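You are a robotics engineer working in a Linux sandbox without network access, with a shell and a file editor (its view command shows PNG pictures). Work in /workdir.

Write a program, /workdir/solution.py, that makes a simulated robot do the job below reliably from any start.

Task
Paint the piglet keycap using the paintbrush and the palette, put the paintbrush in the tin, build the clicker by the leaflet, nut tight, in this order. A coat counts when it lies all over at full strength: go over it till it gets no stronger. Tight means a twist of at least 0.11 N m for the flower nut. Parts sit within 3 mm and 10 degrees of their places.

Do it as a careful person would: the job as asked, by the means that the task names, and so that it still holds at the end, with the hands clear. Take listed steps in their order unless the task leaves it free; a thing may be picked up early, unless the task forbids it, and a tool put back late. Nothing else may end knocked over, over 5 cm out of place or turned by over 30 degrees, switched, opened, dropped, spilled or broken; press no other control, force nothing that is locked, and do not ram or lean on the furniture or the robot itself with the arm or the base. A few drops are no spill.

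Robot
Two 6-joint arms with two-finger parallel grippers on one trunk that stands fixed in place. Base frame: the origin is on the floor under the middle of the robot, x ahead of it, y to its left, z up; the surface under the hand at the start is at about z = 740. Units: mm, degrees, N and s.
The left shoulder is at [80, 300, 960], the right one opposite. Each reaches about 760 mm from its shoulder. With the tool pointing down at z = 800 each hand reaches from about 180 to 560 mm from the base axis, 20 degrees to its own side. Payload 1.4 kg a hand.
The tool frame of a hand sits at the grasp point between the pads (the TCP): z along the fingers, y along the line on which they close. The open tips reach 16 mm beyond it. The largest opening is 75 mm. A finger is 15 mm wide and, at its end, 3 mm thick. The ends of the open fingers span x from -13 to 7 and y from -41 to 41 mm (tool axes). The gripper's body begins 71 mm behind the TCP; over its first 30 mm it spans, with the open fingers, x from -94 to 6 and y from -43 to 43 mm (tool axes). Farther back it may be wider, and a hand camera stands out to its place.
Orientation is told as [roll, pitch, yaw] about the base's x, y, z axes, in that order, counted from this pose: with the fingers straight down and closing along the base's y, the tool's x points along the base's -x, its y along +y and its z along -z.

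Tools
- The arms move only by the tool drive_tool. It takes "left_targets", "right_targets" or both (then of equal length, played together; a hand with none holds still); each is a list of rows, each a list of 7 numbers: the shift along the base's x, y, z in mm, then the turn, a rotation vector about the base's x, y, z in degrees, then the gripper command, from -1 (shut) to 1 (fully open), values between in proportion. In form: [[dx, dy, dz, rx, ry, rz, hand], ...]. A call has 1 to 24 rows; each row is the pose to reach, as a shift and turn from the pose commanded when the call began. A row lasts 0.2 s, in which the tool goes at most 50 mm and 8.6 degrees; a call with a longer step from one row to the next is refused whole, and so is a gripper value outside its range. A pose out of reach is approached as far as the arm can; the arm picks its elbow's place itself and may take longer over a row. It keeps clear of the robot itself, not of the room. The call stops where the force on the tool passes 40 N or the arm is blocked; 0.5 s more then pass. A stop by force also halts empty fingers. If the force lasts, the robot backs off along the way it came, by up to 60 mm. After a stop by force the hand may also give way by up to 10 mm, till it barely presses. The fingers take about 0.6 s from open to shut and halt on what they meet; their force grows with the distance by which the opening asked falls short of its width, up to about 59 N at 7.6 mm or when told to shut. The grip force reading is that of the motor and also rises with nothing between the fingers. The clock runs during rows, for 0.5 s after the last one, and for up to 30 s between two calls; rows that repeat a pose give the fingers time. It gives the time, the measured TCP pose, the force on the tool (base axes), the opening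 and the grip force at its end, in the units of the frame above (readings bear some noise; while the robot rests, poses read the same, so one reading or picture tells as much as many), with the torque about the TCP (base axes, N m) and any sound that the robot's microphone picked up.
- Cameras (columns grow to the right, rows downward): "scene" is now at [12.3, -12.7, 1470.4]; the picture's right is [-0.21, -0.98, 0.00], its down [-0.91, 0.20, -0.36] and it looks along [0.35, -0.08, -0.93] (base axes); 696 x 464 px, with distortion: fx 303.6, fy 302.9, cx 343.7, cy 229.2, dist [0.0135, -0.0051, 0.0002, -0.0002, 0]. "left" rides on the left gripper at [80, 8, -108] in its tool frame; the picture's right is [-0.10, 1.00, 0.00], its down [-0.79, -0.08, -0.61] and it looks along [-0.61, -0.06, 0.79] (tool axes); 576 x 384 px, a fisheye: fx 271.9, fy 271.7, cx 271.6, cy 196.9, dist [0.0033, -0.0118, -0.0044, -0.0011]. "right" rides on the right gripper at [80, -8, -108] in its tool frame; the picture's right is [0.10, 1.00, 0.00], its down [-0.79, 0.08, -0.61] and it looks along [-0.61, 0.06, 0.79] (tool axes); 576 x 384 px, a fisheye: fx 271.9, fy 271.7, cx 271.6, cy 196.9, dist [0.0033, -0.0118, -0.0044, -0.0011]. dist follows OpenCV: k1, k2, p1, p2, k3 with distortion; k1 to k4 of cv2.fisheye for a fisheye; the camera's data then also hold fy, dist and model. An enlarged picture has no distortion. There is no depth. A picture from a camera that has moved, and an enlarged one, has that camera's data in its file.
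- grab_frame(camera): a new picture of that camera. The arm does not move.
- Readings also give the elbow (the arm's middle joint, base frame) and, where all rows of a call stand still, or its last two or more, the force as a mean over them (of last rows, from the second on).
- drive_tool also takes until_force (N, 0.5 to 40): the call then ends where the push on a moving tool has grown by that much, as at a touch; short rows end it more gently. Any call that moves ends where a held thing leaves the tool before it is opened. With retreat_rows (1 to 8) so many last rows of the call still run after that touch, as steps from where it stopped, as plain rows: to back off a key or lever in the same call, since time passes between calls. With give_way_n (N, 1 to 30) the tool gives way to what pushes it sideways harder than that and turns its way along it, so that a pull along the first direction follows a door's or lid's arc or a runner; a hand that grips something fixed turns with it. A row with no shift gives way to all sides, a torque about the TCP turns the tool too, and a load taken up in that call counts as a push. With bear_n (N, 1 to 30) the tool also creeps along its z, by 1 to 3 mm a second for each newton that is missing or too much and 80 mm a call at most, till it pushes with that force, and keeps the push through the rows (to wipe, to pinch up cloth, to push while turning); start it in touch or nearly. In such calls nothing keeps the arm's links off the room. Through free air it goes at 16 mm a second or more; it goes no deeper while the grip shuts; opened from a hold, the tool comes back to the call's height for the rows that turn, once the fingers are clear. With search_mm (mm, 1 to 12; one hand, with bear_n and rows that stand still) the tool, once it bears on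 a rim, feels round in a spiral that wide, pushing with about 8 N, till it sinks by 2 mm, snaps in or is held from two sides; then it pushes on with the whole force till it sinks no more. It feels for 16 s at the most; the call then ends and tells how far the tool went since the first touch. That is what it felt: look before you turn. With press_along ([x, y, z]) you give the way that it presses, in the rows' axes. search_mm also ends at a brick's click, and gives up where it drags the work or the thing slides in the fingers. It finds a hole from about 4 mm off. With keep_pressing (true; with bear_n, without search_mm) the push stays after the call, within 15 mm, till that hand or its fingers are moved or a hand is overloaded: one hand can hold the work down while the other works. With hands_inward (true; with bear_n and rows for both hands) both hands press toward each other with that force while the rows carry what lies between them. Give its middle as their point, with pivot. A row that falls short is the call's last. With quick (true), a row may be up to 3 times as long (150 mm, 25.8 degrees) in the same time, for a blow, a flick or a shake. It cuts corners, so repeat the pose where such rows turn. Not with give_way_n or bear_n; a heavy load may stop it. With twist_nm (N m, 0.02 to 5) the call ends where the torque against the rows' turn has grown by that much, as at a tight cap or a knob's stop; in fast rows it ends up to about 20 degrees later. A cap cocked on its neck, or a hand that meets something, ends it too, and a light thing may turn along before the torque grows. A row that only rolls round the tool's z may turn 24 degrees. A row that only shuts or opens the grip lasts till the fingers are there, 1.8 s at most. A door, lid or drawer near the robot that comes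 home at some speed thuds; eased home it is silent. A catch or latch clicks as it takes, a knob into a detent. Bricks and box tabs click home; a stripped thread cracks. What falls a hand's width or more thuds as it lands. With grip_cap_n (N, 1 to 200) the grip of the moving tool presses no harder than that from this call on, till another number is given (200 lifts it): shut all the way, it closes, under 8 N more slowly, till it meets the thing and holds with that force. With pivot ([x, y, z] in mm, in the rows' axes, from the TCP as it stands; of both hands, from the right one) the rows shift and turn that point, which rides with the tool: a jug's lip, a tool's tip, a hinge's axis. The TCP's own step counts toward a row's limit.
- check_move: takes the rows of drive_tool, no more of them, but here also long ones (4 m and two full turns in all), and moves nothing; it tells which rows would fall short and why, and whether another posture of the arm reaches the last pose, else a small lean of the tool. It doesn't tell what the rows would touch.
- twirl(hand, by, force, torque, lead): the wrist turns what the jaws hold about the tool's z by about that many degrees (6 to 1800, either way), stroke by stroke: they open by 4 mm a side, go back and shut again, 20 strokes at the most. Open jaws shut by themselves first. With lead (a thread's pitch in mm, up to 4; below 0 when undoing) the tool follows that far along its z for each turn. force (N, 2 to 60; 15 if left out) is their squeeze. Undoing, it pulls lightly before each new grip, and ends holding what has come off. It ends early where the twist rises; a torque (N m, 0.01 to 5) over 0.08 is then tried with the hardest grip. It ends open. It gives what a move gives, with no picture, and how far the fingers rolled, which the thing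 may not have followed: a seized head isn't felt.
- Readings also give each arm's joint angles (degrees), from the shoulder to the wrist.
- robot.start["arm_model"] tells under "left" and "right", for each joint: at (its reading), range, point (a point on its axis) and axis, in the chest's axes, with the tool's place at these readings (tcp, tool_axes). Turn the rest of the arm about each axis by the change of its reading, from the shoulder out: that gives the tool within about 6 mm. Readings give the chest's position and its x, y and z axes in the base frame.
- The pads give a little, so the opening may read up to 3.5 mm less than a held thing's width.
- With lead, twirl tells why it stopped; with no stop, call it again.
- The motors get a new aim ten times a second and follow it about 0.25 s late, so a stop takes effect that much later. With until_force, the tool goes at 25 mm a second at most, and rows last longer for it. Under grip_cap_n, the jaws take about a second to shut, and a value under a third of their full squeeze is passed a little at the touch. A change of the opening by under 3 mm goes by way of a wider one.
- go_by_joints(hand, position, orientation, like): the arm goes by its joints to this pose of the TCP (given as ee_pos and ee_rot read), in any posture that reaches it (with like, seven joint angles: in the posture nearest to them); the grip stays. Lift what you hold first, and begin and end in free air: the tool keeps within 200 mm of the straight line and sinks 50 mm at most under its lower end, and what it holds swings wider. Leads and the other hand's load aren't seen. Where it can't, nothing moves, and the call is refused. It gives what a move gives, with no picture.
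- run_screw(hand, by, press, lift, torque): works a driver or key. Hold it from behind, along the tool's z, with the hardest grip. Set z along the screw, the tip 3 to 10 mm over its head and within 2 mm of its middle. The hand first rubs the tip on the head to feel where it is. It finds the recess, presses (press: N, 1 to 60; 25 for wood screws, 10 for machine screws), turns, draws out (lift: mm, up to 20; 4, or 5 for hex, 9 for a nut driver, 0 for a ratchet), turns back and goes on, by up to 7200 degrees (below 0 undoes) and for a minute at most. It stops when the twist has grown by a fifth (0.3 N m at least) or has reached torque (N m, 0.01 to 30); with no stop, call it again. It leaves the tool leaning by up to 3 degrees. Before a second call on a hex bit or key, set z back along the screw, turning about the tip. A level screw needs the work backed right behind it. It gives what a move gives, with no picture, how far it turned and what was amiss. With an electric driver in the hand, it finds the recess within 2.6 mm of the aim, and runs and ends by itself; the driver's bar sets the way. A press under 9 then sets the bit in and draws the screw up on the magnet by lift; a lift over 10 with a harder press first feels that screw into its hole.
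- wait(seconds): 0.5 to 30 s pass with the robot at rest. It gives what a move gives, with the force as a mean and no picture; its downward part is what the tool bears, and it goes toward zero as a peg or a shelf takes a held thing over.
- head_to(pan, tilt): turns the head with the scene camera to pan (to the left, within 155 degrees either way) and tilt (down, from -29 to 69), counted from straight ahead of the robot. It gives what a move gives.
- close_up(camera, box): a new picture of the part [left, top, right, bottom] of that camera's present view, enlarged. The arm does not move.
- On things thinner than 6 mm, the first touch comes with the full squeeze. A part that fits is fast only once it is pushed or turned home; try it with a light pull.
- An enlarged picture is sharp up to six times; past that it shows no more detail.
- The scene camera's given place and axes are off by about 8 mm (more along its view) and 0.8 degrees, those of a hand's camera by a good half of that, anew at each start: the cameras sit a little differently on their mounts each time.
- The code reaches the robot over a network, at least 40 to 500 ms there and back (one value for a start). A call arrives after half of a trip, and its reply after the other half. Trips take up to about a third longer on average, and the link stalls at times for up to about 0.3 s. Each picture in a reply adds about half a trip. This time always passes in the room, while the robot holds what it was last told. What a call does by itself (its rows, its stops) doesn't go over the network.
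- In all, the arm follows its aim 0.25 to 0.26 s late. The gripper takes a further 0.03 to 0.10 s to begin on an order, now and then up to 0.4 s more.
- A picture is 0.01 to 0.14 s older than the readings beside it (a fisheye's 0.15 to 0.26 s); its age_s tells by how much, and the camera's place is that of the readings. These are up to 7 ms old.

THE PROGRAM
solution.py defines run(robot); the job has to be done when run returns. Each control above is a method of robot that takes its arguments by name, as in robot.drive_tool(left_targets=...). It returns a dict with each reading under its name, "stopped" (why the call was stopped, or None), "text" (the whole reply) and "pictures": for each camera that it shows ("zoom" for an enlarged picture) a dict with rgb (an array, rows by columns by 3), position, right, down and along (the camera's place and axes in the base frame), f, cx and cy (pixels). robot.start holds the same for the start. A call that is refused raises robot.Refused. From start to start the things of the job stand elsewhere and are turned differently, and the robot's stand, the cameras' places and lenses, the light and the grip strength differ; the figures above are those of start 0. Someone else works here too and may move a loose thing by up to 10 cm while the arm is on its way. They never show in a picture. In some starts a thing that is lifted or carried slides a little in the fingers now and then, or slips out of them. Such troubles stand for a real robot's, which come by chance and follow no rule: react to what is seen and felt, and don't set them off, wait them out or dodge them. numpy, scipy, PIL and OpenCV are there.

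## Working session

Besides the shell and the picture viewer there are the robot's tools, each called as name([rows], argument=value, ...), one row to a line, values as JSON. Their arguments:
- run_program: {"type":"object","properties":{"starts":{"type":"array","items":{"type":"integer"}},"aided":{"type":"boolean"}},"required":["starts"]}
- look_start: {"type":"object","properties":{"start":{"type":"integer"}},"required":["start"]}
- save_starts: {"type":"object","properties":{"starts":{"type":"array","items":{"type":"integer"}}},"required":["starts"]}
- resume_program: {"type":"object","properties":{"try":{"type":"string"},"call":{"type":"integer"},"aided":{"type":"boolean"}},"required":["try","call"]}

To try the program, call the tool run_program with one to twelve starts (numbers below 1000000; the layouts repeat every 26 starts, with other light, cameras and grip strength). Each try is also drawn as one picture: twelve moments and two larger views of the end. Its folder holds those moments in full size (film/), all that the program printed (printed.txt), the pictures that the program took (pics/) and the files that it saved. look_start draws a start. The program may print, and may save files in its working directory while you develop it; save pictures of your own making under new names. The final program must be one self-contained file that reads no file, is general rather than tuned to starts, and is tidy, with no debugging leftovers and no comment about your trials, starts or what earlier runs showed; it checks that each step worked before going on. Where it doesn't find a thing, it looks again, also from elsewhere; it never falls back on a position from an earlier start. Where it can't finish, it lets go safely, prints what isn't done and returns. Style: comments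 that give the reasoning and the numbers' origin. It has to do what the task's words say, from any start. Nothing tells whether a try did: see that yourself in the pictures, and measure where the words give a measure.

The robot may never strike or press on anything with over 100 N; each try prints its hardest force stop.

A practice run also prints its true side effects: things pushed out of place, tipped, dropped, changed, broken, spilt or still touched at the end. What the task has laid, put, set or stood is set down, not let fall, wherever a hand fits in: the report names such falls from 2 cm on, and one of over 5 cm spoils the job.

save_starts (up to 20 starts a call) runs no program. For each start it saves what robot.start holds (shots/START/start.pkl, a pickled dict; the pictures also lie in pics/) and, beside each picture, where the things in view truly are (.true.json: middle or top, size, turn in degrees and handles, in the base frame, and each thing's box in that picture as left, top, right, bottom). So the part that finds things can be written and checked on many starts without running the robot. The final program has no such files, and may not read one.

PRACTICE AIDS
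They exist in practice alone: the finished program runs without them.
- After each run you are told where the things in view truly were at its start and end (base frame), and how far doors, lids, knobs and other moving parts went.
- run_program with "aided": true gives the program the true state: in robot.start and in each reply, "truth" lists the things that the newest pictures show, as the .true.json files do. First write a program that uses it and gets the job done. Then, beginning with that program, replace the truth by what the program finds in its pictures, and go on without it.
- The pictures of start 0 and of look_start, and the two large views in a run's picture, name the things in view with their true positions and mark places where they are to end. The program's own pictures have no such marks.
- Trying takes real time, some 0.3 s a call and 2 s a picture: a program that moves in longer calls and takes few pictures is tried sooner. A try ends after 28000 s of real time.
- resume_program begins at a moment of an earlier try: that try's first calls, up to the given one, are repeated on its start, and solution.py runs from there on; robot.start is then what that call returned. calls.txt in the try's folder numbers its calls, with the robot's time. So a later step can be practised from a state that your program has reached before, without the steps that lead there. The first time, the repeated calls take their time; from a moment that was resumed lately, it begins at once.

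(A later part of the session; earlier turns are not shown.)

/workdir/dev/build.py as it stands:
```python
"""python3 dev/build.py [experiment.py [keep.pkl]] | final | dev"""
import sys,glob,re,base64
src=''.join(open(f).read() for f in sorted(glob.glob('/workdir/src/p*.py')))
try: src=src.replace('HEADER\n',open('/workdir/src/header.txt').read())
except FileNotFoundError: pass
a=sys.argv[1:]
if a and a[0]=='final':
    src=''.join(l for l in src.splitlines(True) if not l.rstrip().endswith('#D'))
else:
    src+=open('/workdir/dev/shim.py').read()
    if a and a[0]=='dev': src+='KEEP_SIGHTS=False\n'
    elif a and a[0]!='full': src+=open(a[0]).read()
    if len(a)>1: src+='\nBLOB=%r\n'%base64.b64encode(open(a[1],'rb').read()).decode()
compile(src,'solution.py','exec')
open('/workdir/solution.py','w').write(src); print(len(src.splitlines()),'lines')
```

```bash
cd /workdir; cat src/p7_painting.py; awk '/STEP paint the piglet.s third/{on=1} /STEP paint the piglet.s fourth/{on=0} on' runs/073_start240/log.txt | grep -vE 'route|in hand|look|at grasp|fingers' | cut -c1-200 | head -90
```

```text
# ---------------------------------------------------------------------------------------------
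# Painting. The piglet's top is printed, so its four white walls take the paint. The left hand
# holds the cap up with one wall toward its own camera, which watches the coat grow.
# ---------------------------------------------------------------------------------------------

PAINTER, HOLDER = "right", "left"
# The brush is held like a pen, with its tip in the hand's picture. On its rest the fingers can
# reach round it; on the table they cannot.
PEN_GRASPS = {(PAINTER, Grasp(8.5, BRUSH_RADIUS, tip, 22, 180, 28)): -tip for tip in (-6.5, 0.8)}
WALL = at(-14.5, 0, CAP_HEIGHT / 2) @ ry(-90)       # x up the wall, y along it, z out of it
# The cap's pose, and the brush's roll on its wall, that leave the joints of both arms most room.
EASEL, BRUSH_ROLL = at(324, 65, 880) @ turn((-20, 35, 77)), 83.0
STAND_OFF = np.array([0.0, 0.0, 30.0])              # from here the brush casts no colour
# The coat grows patch by patch, in two rows of four. It is measured as the rise of ln(red/green),
# which goes in small steps up to 0.08 and then leaps to about 0.16 at full strength.
PATCH_XS, PATCH_YS, FULL_COAT = (-3.3, 3.8), (-10.3, -3.5, 3.3, 9.6), 0.1
# The tuft paints what lies within 6 mm of it, and only while it slides: some 140 mm for a patch.
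# Beyond the wall's end it would catch on the way back, so the strokes stay within the wall.
STROKE, STROKE_ENDS = 17.0, {-1: -10.0, 1: 9.0}
TIP = (BRUSH_TIP, 0, BRUSH_RADIUS)
TIN_FLOOR = 4.0


def pointing(tip, heading, dip):
    """The brush with its tip at `tip`, pointing along `heading` and down by `dip`."""
    return at(*tip) @ rz(heading) @ ry(dip) @ at(-BRUSH_TIP, 0, -BRUSH_RADIUS)


def is_wet(view, rgb):
    """Which pixels have the strong pink of the loaded tuft."""
    log = (np.log(rgb + 4) - np.log(TABLE_RGB + 4)) / view.saturation
    return (log[..., 0] - log[..., 1] > 0.45) & (log[..., 2] - log[..., 1] > 0)


class Painter(Hands):

    def __init__(self, robot):
        super().__init__(robot)
        self.bare_walls = set(QUARTERS)     # each by the yaw of the grasp that shows it
        self.bare_tint = None
        self.onlooker = None                # the holding hand's camera while nothing pushes it
        self.brush_sent = None              # the pose that the painting hand was last sent to
        # For each way along the wall, how far ahead of the tuft the soft arm must send the tip.
        self.leads = {1: np.array([6.0, 2.0, -3.0]), -1: np.array([3.0, -3.5, -3.0])}
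        self.dip_height = 3.0               # the tuft meets the pool's floor at about 7

    def dip(self):
        """Move the tuft about in the pink pool.

        A push of 4 N across its tip swings the brush in the fingers. So it goes in steeply,
        presses only just, and is moved the way that the fingers hold it best.
        """
        def pool(height=0.0):
            return at(*apply(self.place("palette"), (POOL_X, 0, height)))

        def tool(height, offset=up(0)):
            return self.carrying(PAINTER, pool(height) @ slant @ offset)

        self.locate("palette")
        ahead = at(-20, 0, 45)      # from here the hand's camera sees the palette
        slant = inv(pool()) @ self.easiest(
            PAINTER, [(abs(steep - 62) / 2 + abs(heading) / 40,
                       pool() @ pointing((0, 0, 0), heading, steep))
                      for steep in (62, 75, 48, 35) for heading in range(-180, 180, 15)],
            ("palette",), ahead)
        self.travel(PAINTER, tool(10, ahead))
        self.confirm(PAINTER, "palette")
        self.look_in_hand(PAINTER)
        for _ in range(3):
            self.settle(PAINTER, tool(20), 2)
            self.move(PAINTER, tool(self.dip_height), 3.0)
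            self.log("dipped at", apply(inv(self.place("palette")) @ self.load_pose(PAINTER), TIP))  #D
            self.trace(PAINTER, [tool(0)] + [tool(2, at(0, y, 0)) for y in (0, 4, 7, 0, -4, -7, 0)])
            self.rise(PAINTER, 50)
            if self.look_at_brush(PAINTER):
                return
            self.dip_height = max(self.dip_height - 1.5, -3)
        raise Trouble("the brush takes no paint")

    def wall(self):
        """The wall that is being painted, in the frame of the holding hand's camera."""
        return self.loads[HOLDER][1] @ rz(self.grasps[HOLDER].yaw) @ WALL

    def brushing(self, tip):
        """The tool's pose that puts the brush's tip at `tip` on the wall.

        The hand is turned as if the brush had not swung in it, since its joints have little room.
        """
        brush = self.onlooker @ self.wall() @ pointing(tip, BRUSH_ROLL, 90)
        tool = brush @ self.grasps[PAINTER].pose()
        return at(*(apply(brush, TIP) - apply(tool @ self.hold(PAINTER), TIP))) @ tool

    def brush_along(self, path):
        tools = [self.brush_sent] + [self.brushing(tip) for tip in path]
        self.trace(PAINTER, tools)
        self.brush_sent = tools[-1]

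    def tints(self):
        """ln(red/green) of the wall's patches."""
        view = self.look_in_hand(HOLDER)
        rgb, points = view.plan(self.wall() @ up(COAT), (7, 14), 0.2)
        tint = np.log((rgb[..., 0] * view.table[0] / TABLE_RGB[0] + 1)
                      / (rgb[..., 1] * view.table[1] / TABLE_RGB[1] + 1))
        return np.array([[tint[(np.abs(points[..., :2] - (x, y)) < 1).all(-1)].mean()
                          for y in PATCH_YS] for x in PATCH_XS])

    def find_tuft(self):
        """Where the tuft bears on the wall, or None if there is no paint on it."""
        view = self.picture(HOLDER, apply(self.loads[HOLDER][1], KINDS["piglet"].corners()), 14)
        rgb, points = view.plan(self.wall(), (24, 22), 0.25)
        # Farther up lies the cap's top with the pink snout.
        wet = (is_wet(view, rgb) & (points[..., 0] < 12)).astype(np.uint8)
        patches = cv2.connectedComponents(cv2.morphologyEx(wet, cv2.MORPH_OPEN, np.ones((7, 7))))[1]
        sizes = np.bincount(patches.ravel(), minlength=2)[1:]
        self.log("tuft", sizes.max(), image=np.where((patches == sizes.argmax() + 1)[..., None], rgb * (0.6, 1, 0.6), rgb)[::-1])  #D
        if sizes.max() < 300:       # 20 square mm
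            return None
        # The camera sees the tuft from behind, and its end is bent over by 1.5 mm.
        tuft = points[patches == sizes.argmax() + 1]
        end = tuft[:, 0].max()
        return np.array([end + 1.5, np.median(tuft[tuft[:, 0] > end - 3, 1])])

    def scrub(self, x, y, lag=6):
        """Stroke to and fro along the wall, each stroke ending outward at (x, y).

        The errors of both arms add up to some mm, and through the joints' play they differ
        between the two ways. So each way has its lead, which is corrected by where the tuft is
        seen at the end. Gives how far off it was.
        """
        way = int(np.sign(y))
        end = (x, y, 0) + self.leads[way]
        middle, back = (end - (0, way * STROKE * share, 0) for share in (0.5, 1))
        self.brush_along([middle + (0, 0, z) for z in (16, 7, 0)] + [end, end]
                         + 3 * [middle, back, back, middle, end, end])
        tip = apply(inv(self.camera(HOLDER) @ self.wall()) @ self.load_pose(PAINTER), TIP)
        tuft = self.find_tuft()
        self.brush_along([end + (0, 0, 15), STAND_OFF, STAND_OFF])
        self.log("scrub", x, y, "cmd", end, "tip", tip, "tuft", tuft)  #D
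        miss = np.r_[np.clip((x, y) - (tip[:2] if tuft is None else tuft), -8, 8), 0]
        if tuft is None or abs(tuft[1]) > 14:       # beyond the end, it seems higher than it is
            miss[0] = 0
        elif abs(tuft[0]) < 6:
            # In the air the tip trails by up to 3 mm; a lag of 6 mm is a push of 1 to 2 N.
            miss[2] = max(tip[2] - lag, -14) - end[2]
        # Friction holds the tuft back now more, now less, so that is made up for only slowly.
        self.leads[way] += miss * (0.7, 0.35 if way * miss[1] > 0 else 0.6, 0.8)
        self.leads[-way] += miss * (0.2, 0.1, 0.4)
        return norm(miss)

    def take_aim(self):
        """Scrub the wall's middle till the strokes end where they should, either way."""
        misses = []
        for way in 3 * (1, -1):
            misses.append(self.scrub(0, 5 * way))
            if len(misses) > 1 and max(misses[-2:]) < 4:
                break

    def coat_wall(self):
        """Go over the wall, half by half, till neither gets stronger; whether it is then full."""
        coat, idle, way = np.zeros((2, 4)), 0, -1
        for _ in range(30):
            # With the sheen, full patches have 0.8 of the median or more; the others 0.7 at most.
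            share = 0.75 if idle < 5 else 0.7
            thin = coat < max(share * np.median(coat), FULL_COAT)
            if idle > (7 if thin.any() else 1):
                break
            halves = {-1: thin[:, :2], 1: thin[:, 2:]}
            way = way if halves[way].any() and not halves[-way].any() else -way
            lower, upper = halves[way].any(1).astype(int)
            # While nothing grows, the strokes go farther out and press harder.
            self.scrub(2.0 * (upper - lower), STROKE_ENDS[way] + way * min(idle // 2, 2),
                       6 + min(idle, 3))
            seen = self.tints() - self.bare_tint
            idle = 0 if (seen - coat).max() > 0.01 else idle + 1
            coat = np.maximum(coat, seen)
            self.log("coat", *np.round(1000 * seen).astype(int), idle)  #D
        return not thin.any()

    def paint_wall(self):
        self.fetch("piglet", {(HOLDER, Grasp(29, 7, 2, 0, yaw, -15)): 0 for yaw in self.bare_walls})
        self.fetch("brush", PEN_GRASPS)
        self.make_way(HOLDER)
        self.dip()
        yaw = self.grasps[HOLDER].yaw
        self.travel(HOLDER, self.carrying(HOLDER, EASEL @ rz(-yaw)))
        self.look_in_hand(HOLDER)
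        self.onlooker = self.camera(HOLDER)
        self.travel(PAINTER, self.brushing(2 * STAND_OFF))
        self.look_in_hand(PAINTER)
        self.brush_sent = self.brushing(STAND_OFF)
        self.move(PAINTER, self.brush_sent, 8.0)
        if self.bare_tint is None:
            self.bare_tint = self.tints()
        self.take_aim()
        full = self.coat_wall()
        self.brush_along([STAND_OFF * share for share in (1.5, 2, 2.5, 2.5)])
        if not full:
            self.dip_height = max(self.dip_height - 1, -3)
            raise Trouble("the coat has stopped short of full strength")
        self.bare_walls.remove(yaw)
        self.kinds["piglet"] = cap_kind("piglet", set(QUARTERS) - self.bare_walls)

    def make_way(self, side):
        """Keep the cap out of the way between the palette and the wall."""
        if self.tool(side)[1, 3] < 160:
            self.travel(side, at(320, 230, 860) @ DOWN)

    def put_brush_away(self):
        if PAINTER in self.loads or not self.brush_is_in_tin():
            self.lay_brush_in_tin()
            if not self.brush_is_in_tin():
                raise Trouble("the brush is not in the tin")

    def lay_brush_in_tin(self):
        self.fetch("brush", PEN_GRASPS)
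        self.locate("tin")
        self.look_in_hand(PAINTER)
        # The tin is 242 by 62 mm inside, and the round brush may be rolled any way.
        choices = []
        for x, yaw, roll in itertools.product((0, -12, 12), (0, -6, 6, 180, 174, 186),
                                              (0, -15, 15, -30, 30)):
            pose = (self.place("tin") @ at(x, 0, TIN_FLOOR + BRUSH_RADIUS) @ rz(yaw) @ rx(roll)
                    @ up(-BRUSH_RADIUS))
            fingers = apply(self.carrying(PAINTER, pose), np.vstack(finger_solids(26)))
            lift = max(0, TABLE_Z + TIN_FLOOR + 1 - fingers[:, 2].min())
            choices.append((abs(x) / 6 + 3 * (yaw % 180 != 0) + abs(roll) / 5, up(lift) @ pose))
        bed = inv(self.place("tin")) @ self.easiest(PAINTER, choices, ("tin",))
        self.approach(PAINTER, self.carrying(PAINTER, up(40) @ self.place("tin") @ bed))
        self.confirm(PAINTER, "tin")
        self.look_in_hand(PAINTER)
        self.settle(PAINTER, self.carrying(PAINTER, up(22) @ self.place("tin") @ bed), 2)
        self.move(PAINTER, self.carrying(PAINTER, self.place("tin") @ bed), 4.0)
        self.release(PAINTER)

    def brush_is_in_tin(self):
        """Look from the head and, since the robot's slab may hide it from there, from the hand."""
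        self.locate("tin")
        self.park(PAINTER)
        if self.sees_brush_in_tin("scene"):
            return True
        for tool in self.vantages(PAINTER, self.place("tin")[:3, 3], 130)[:2]:
            self.approach(PAINTER, tool)
            if self.sees_brush_in_tin(PAINTER):
                return True
        return False

    def sees_brush_in_tin(self, eye):
        """Whether most of the red handle, 150 mm long, shows within the tin."""
        tin = inv(self.camera(eye)) @ self.place("tin")
        view = self.picture(eye, apply(tin, KINDS["tin"].corners()))
        rgb, _ = view.plan(tin @ up(TIN_FLOOR + BRUSH_RADIUS), (122, 32), 1.0)
        length = np.isin(view.colours(rgb), REDS).any(1).sum()
        self.log("in tin", eye, length, image=rgb)  #D
        return length > 100
[251 491] STEP paint the piglet's third wall 
[251 491] relay piglet -inf -1.35 [ 360.  -80.  740.    0.    0. -120.] ('left', Grasp(width=29, height=7, tip=2, x=0, yaw=0, lean=-15)) 
[252 496]    > drive r 18 [3.3, -482.3, -74.1, -20.2, 62.2, 7.2, -1.0]  => [303.1, -532.8, 928.5] [-0.7, -3.5, -45.4] F [1.8, -0.2, -0.7] T [-0.01, -0.02, -0.07] w 7.90 53.50 
[253 501]    > drive l 22 [24.4, -91.1, -80.0, -20.5, -47.1, -142.0, -1.0]  => [351.9, -17.7, 823.3] [-12.2, -12.1, -74.2] F [-7.1, 7.0, 0.4] T [0.0, -0.01, -0.01] w 28.40 54.40 
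[254 504]    > drive l 10 [18.3, -63.2, -44.6, -5.9, -13.1, -45.9, -1.0]  => [371.0, -78.8, 779.9] [1.9, -15.8, -123.5] F [0.8, -0.5, 0.2] T [0.02, 0.0, -0.02] w 28.40 54.10 
[256 507]    > drive l 7 [0.6, 3.0, -7.6, -0.7, 0.9, -0.1, -1.0]  => [370.2, -76.8, 772.6] [1.6, -16.7, -124.0] F [0.0, -1.2, 1.0] T [0.02, -0.02, 0.03] w 28.40 54.10 
[257 509]    > drive l 7 [1.4, 1.0, -16.3, -0.1, 0.2, 0.5, -1.0]  => [370.9, -76.1, 757.7] [1.2, -16.8, -123.5] F [-1.9, 1.3, 2.4] T [-0.01, -0.09, 0.03] w 28.40 54.30 
[258 511]    > drive l 2 [0.0, 0.0, 0.0, 0.0, 0.0, 0.0, 0.3]  => [367.6, -74.4, 757.9] [0.3, -16.7, -122.7] F [-2.1, 1.0, 2.7] T [-0.06, -0.12, -0.01] w 47.10 0.00 
[259 513]    > drive l 5 [0.0, 0.0, 35.0, 0.0, 0.0, 0.0, 0.3]  => [369.6, -75.2, 784.5] [0.8, -16.9, -123.0] F [2.7, -2.8, 0.1] T [0.03, 0.03, 0.05] w 47.30 0.10 
[260 513] see left piglet share 0.90 seen 1.00 chi 1 [-1.26  0.34  0.55 -0.35  0.16 -0.02] [0.23 0.13 0.32 0.36 0.32 0.26] #124
[261 518]    > drive l 17 [-4.1, 0.4, 25.0, 1.0, 1.5, 89.5, 0.3]  => [367.4, -73.9, 808.0] [-0.1, -15.3, -33.3] F [6.7, -6.7, -0.8] T [0.05, 0.03, -0.03] w 47.30 0.10 
[262 518] see left piglet share 0.90 seen 1.00 chi 7 [-2.04  0.03  0.32  0.76  0.09  0.33] [0.12 0.18 0.3  0.24 0.31 0.19] #125
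[263 520]    > drive l 5 [-2.3, -2.4, -27.7, -0.5, 0.1, -0.1, 0.3]  => [367.1, -78.5, 787.7] [-0.5, -16.2, -33.2] F [0.6, 0.4, 0.7] T [0.03, 0.03, -0.02] w 47.30 0.00 
[264 520] see left piglet share 0.88 seen 1.00 chi 1 [-0.34  0.34  0.22  0.04  0.06  0.07] [0.11 0.2  0.3  0.23 0.3  0.18] #126
[265 523]    > drive l 7 [-2.4, 2.1, -7.6, 0.3, 0.7, -0.1, 0.3]  => [364.4, -76.6, 779.9] [-0.6, -15.4, -33.2] F [-0.8, -0.2, 0.1] T [0.01, 0.04, 0.0] w 47.30 0.00 
[266 526]    > drive l 8 [0.3, 0.2, -20.5, -0.0, -0.0, -0.1, 0.3]  => [365.3, -76.4, 760.2] [-0.6, -15.6, -33.1] F [-0.4, -0.2, 0.7] T [0.02, -0.04, 0.0] w 47.30 0.10 
[267 527]    > drive l 2 [0.0, 0.0, 0.0, 0.0, 0.0, 0.0, -1.0]  => [365.1, -76.8, 759.1] [-0.6, -15.6, -33.5] F [0.0, -0.8, 1.4] T [0.03, 0.01, -0.04] w 28.40 54.10 
[268 529]    > drive l 7 [0.0, 0.0, 35.0, 0.0, 0.0, 0.0, -1.0]  => [362.3, -73.1, 784.6] [-0.3, -14.6, -33.5] F [-0.5, -0.6, -0.5] T [-0.04, 0.0, -0.02] w 28.40 53.80 
[270 533]    > drive l 12 [-39.1, 306.9, 74.6, 3.1, 13.8, 30.3, -1.0]  => [323.5, 230.7, 863.9] [-1.6, -1.1, -2.9] F [1.5, -1.9, -0.6] T [0.03, 0.0, 0.06] w 28.40 54.10 
[270 533] easiest right 13.77 [ 608.13 -439.99  823.58  -78.76   21.1   131.07] 
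[271 536]    > drive r 11 [277.4, 126.5, -59.9, -19.2, -28.5, 14.1, -1.0]  => [578.8, -408.3, 869.6] [2.4, -37.2, -31.9] F [2.8, -0.1, 1.5] T [0.0, 0.08, -0.06] w 7.90 53.70 
[272 536] see right palette share 0.89 seen 0.94 chi 3 [-0.96  0.11 -0.06 -0.05  0.14  0.14] [0.16 0.16 0.31 0.2  0.19 0.13] #128
[274 540]    > drive r 7 [28.7, -14.1, -29.7, -0.5, -0.3, -0.3, -1.0]  => [607.5, -419.5, 839.9] [2.3, -37.9, -32.0] F [-2.9, 0.4, -0.5] T [0.0, 0.01, -0.02] w 7.90 53.80 
[275 542]    > drive r 7 [-0.0, -2.9, -0.0, -0.0, 0.2, -0.1, -1.0]  => [610.2, -423.0, 841.0] [2.2, -37.8, -32.1] F [-0.2, 0.1, 1.2] T [0.0, 0.03, 0.0] w 7.90 53.70 
[276 544]    > drive r 7 [-2.7, 0.6, -1.1, -0.0, 0.1, 0.0, -1.0]  => [607.1, -423.1, 836.8] [2.0, -37.5, -32.0] F [6.4, -0.9, -0.2] T [0.03, 0.07, -0.04] w 7.90 54.70 
[277 547]    > drive r 7 [0.5, 0.7, -13.9, -0.0, -0.2, 0.0, -1.0]  => [608.3, -422.5, 828.3] [2.2, -37.9, -32.1] F [1.2, -0.4, 1.1] T [-0.01, 0.01, -0.01] w 7.90 54.20 
[277 547] dipped at [-29.66   0.96   8.28] 
[278 549]    > drive r 7 [-0.0, 0.0, 2.0, 0.0, 0.0, 0.0, -1.0]  => [608.9, -422.8, 829.5] [2.2, -38.0, -32.2] F [7.6, -1.8, -1.1] T [0.01, 0.02, -0.03] w 7.90 53.70 
[279 551]    > drive r 7 [0.0, 0.0, 50.0, 0.0, 0.0, 0.0, -1.0]  => [605.1, -422.1, 868.0] [1.7, -36.9, -31.9] F [0.7, 0.2, -0.7] T [0.0, -0.02, -0.02] w 7.90 53.50 
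[281 555]    > drive l 13 [7.3, -154.8, 33.6, -10.7, 25.0, 77.2, -1.0]  => [330.2, 79.3, 898.1] [3.9, 22.9, 76.8] F [-1.1, 1.7, -0.4] T [0.04, -0.05, -0.03] w 28.40 54.30 
[283 561]    > drive r 21 [-301.3, 384.1, 121.8, 44.4, -32.1, -3.9, -1.0]  => [306.2, -37.9, 997.0] [63.3, -22.2, -69.4] F [1.6, 1.5, 1.0] T [-0.05, -0.01, 0.01] w 7.90 53.80 
[285 564]    > drive r 7 [-0.0, 24.4, -24.7, 0.6, 0.4, 0.5, -1.0]  => [304.6, -15.0, 972.3] [62.8, -21.8, -68.9] F [-0.2, -2.6, -0.3] T [-0.03, 0.02, -0.01] w 7.90 53.70 
[286 569]    > drive r 23 [-2.6, 31.5, -18.9, 0.1, 0.1, 0.0, -1.0]  => [307.2, 15.2, 953.0] [63.9, -21.8, -70.4] F [0.5, -0.9, -1.1] T [0.11, -0.04, -0.03] w 7.90 53.90 
[287 569] tuft 1015 #133
[288 571]    > drive r 3 [2.6, -31.5, 18.9, -0.1, -0.1, -0.0, -1.0]  => [306.1, -13.1, 973.1] [63.8, -21.1, -69.3] F [1.1, 2.6, 0.2] T [0.07, -0.01, -0.04] w 7.90 53.30 
[288 571] scrub 0 5 cmd [ 2.22  5.91 -5.67] tip [1.26 0.31 0.69] tuft [-3.    1.75] 
[289 577]    > drive r 23 [11.0, 26.4, -19.9, 0.0, 0.0, 0.0, -1.0]  => [315.8, 10.9, 953.6] [63.6, -21.4, -69.3] F [-2.7, -1.9, 0.8] T [0.07, -0.01, -0.01] w 7.90 54.40 
[290 577] tuft 1162 #134
[291 579]    > drive r 3 [-11.0, -26.4, 19.9, -0.0, -0.0, -0.0, -1.0]  => [307.1, -13.6, 971.6] [63.7, -21.1, -69.3] F [-0.9, 1.6, 0.0] T [0.08, 0.0, -0.06] w 7.90 54.30 
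[291 579] scrub 0 -5 cmd [ 1.08 -8.01 -3.7 ] tip [ 1.31 -6.24  2.08] tuft [-2.25 -2.  ] 
[292 584]    > drive r 23 [-2.9, 33.0, -16.6, 0.1, 0.1, 0.0, -1.0]  => [306.4, 16.5, 956.1] [63.8, -21.5, -70.2] F [1.6, 0.1, -1.1] T [0.05, -0.05, -0.02] w 7.90 54.20 
[293 584] tuft 993 #135
[294 586]    > drive r 3 [2.9, -33.0, 16.6, -0.1, -0.1, -0.0, -1.0]  => [304.1, -12.1, 972.7] [63.6, -20.9, -69.1] F [-0.8, 1.9, 0.1] T [-0.03, -0.04, -0.05] w 7.90 53.70 
[294 586] scrub 0 5 cmd [ 4.77  6.75 -5.47] tip [4.82 2.01 1.17] tuft [0.   3.25] 
[295 592]    > drive r 23 [-7.6, 33.5, -15.9, 0.1, 0.2, 0.0, -1.0]  => [300.4, 17.1, 956.3] [63.7, -21.5, -70.0] F [1.4, -0.1, 0.0] T [0.03, 0.02, -0.01] w 7.90 53.80 
[296 592] tuft 1059 #136
[297 594]    > drive r 3 [7.6, -33.5, 15.9, -0.1, -0.2, -0.0, -1.0]  => [306.7, -11.0, 972.8] [63.4, -21.1, -69.0] F [0.5, 1.1, -0.7] T [0.0, -0.02, -0.07] w 7.90 54.40 
[297 594] scrub 0.00 9.00 cmd [ 4.77 11.36 -4.96] tip [4.14 8.09 1.35] tuft [ 0.   10.25] 
[298 594] coat [28 73 73 39] [ 35 188 184  64] 0 
[299 600]    > drive r 23 [17.4, 26.0, -19.0, -0.1, 0.1, 0.0, -1.0]  => [321.5, 9.9, 954.4] [63.3, -21.2, -69.1] F [-1.3, -2.6, 0.6] T [-0.01, 0.0, 0.04] w 7.90 53.80 
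[300 600] tuft 1015 #138
[301 602]    > drive r 3 [-17.2, -25.9, 19.1, 0.0, 0.0, 0.0, -1.0]  => [308.8, -13.4, 973.3] [63.3, -21.0, -68.9] F [0.2, 0.9, 0.6] T [0.01, 0.03, 0.0] w 7.90 54.10 
[301 602] scrub 0.00 -10.00 cmd [  2.65 -14.01  -3.5 ] tip [  2.4  -11.36   2.58] tuft [-1.75 -8.5 ] 
[302 602] coat [ 43  73 163  41] [ 53 191 184  64] 0 
[303 608]    > drive r 23 [-6.8, 33.3, -15.7, 0.1, 0.1, 0.0, -1.0]  => [303.8, 16.3, 955.7] [63.7, -21.5, -70.0] F [0.6, -1.8, -0.9] T [0.02, -0.02, 0.06] w 7.90 53.90 
[304 608] tuft 0 #140
[305 610]    > drive r 3 [6.7, -33.3, 15.6, -0.1, -0.2, -0.0, -1.0]  => [306.4, -13.5, 972.5] [63.4, -21.0, -69.1] F [0.0, 3.1, 0.7] T [-0.03, 0.0, -0.06] w 7.90 54.00 
[305 610] scrub 0.00 9.00 cmd [ 5.12 10.46 -4.69] tip [3.96 4.94 1.08] tuft None 
[306 610] coat [ 42  73 163  40] [ 52 189 184  64] 1 
[307 616]    > drive r 23 [17.3, 26.6, -17.9, -0.1, -0.2, -0.1, -1.0]  => [322.6, 10.6, 954.1] [63.3, -21.5, -69.1] F [-1.6, -1.2, -0.2] T [0.01, 0.03, -0.02] w 7.90 53.40 
[308 616] tuft 0 #142
[309 618]    > drive r 3 [-17.6, -26.5, 18.0, 0.0, 0.0, 0.0, -1.0]  => [308.1, -12.1, 974.0] [63.4, -21.2, -69.0] F [1.5, 0.9, -0.9] T [0.04, -0.01, -0.01] w 7.90 54.10 
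[309 618] scrub 0.00 -10.00 cmd [  3.88 -14.13  -3.44] tip [  2.77 -12.6    2.23] tuft None 
[310 618] coat [ 43  73 164  40] [ 53 191 184  63] 2 
[311 624]    > drive r 23 [-8.9, 33.7, -15.4, 0.2, 0.4, 0.1, -1.0]  => [300.9, 17.9, 956.5] [63.6, -21.4, -70.0] F [1.0, 0.4, -1.1] T [0.06, 0.02, -0.01] w 7.90 53.80 
[312 624] tuft 0 #144
[313 626]    > drive r 3 [9.3, -33.9, 15.3, -0.1, -0.2, -0.0, -1.0]  => [306.4, -11.4, 970.4] [63.1, -21.2, -69.0] F [-1.6, -2.5, 0.2] T [-0.02, 0.02, -0.06] w 7.90 54.20 
[313 626] scrub 0.00 10.00 cmd [ 5.12 13.14 -4.69] tip [4.98 8.18 0.93] tuft None 
[314 626] coat [ 43  73 164  40] [ 53 191 186  63] 3 
[315 632]    > drive r 23 [16.8, 26.7, -18.1, -0.0, -0.0, 0.0, -1.0]  => [321.7, 11.6, 955.1] [63.5, -21.0, -69.2] F [-1.2, -0.9, 0.5] T [-0.01, 0.04, 0.02] w 7.90 53.90 
[316 632] tuft 0 #146
[317 634]    > drive r 3 [-16.8, -26.7, 18.0, 0.0, 0.0, 0.0, -1.0]  => [307.9, -12.6, 971.4] [63.2, -21.0, -68.9] F [1.4, 1.1, -0.1] T [0.03, -0.01, 0.01] w 7.90 54.10 
[317 634] scrub 0.00 -11.00 cmd [  3.88 -13.39  -3.44] tip [  4.73 -11.05   2.36] tuft None 
[318 634] coat [ 43  73 163  40] [ 52 189 183  63] 4 
[319 640]    > drive r 23 [-11.1, 34.3, -15.1, 0.1, 0.1, -0.0, -1.0]  => [297.1, 21.2, 955.2] [63.0, -21.1, -68.6] F [1.0, 1.5, 0.1] T [-0.02, 0.03, 0.06] w 7.90 54.00 
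[320 640] tuft 0 #148
[321 642]    > drive r 3 [10.9, -34.2, 15.2, -0.1, -0.2, -0.0, -1.0]  => [306.1, -12.5, 971.2] [63.1, -21.3, -68.8] F [-1.5, -1.9, -1.6] T [0.07, -0.03, 0.07] w 7.90 54.50 
[321 642] scrub 0.00 11.00 cmd [ 5.12 14.79 -4.69] tip [ 4.79 16.58 -4.13] tuft None 
[322 642] coat [ 42  74 163  39] [ 53 190 184  63] 5 
[323 648]    > drive r 23 [18.4, 26.3, -18.1, -0.0, 0.1, -0.0, -1.0]  => [322.7, 11.2, 954.4] [63.3, -21.4, -69.2] F [-0.8, -1.8, 0.9] T [0.0, 0.03, -0.01] w 7.90 53.70 
[324 648] tuft 0 #150
[325 650]    > drive r 3 [-18.3, -26.4, 18.2, 0.0, 0.0, 0.0, -1.0]  => [308.5, -15.1, 972.8] [63.3, -21.1, -69.0] F [0.5, 0.7, -0.7] T [0.02, 0.01, 0.01] w 7.90 54.30 
[325 650] scrub 0.00 -12.00 cmd [  3.88 -14.92  -3.44] tip [  3.62 -12.01   2.38] tuft None 
[326 650] coat [ 42  74 163  41] [ 52 190 183  63] 6 
[327 656]    > drive r 23 [-7.6, 33.5, -15.5, 0.1, 0.1, 0.0, -1.0]  => [299.2, 17.0, 956.9] [63.3, -21.6, -69.6] F [1.3, -0.6, -0.4] T [0.03, -0.02, 0.0] w 7.90 54.10 
[328 656] tuft 0 #152
[329 658]    > drive r 3 [7.6, -33.5, 15.5, -0.1, -0.2, -0.0, -1.0]  => [304.8, -12.3, 976.5] [63.4, -21.1, -69.1] F [-0.5, 2.4, -1.4] T [0.04, -0.01, -0.04] w 7.90 54.00 
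[329 658] scrub 0.00 11.00 cmd [ 5.12 11.44 -4.69] tip [ 4.09 10.32  1.22] tuft None 
[330 658] coat [ 43  72 163  40] [ 53 191 184  63] 7 
[331 665]    > drive r 23 [18.3, 26.4, -18.1, -0.1, -0.0, 0.0, -1.0]  => [322.5, 10.5, 954.5] [63.2, -21.4, -69.1] F [-2.5, -2.1, 0.9] T [0.03, 0.01, 0.0] w 7.90 53.60 
```

```bash
cd /workdir; python3 dev/build.py final; awk 'length>100' solution.py | wc -l; grep -c '#D' solution.py; grep -nE 'truth|self\.log|open\(|pickle|debug' solution.py | head; python3 -m pyflakes solution.py 2>&1 | head; cp solution.py dev/final_v3.py; cp -r src src_bak_0850
```

```text
2355 lines
0
0
python3.13: No module named pyflakes
```

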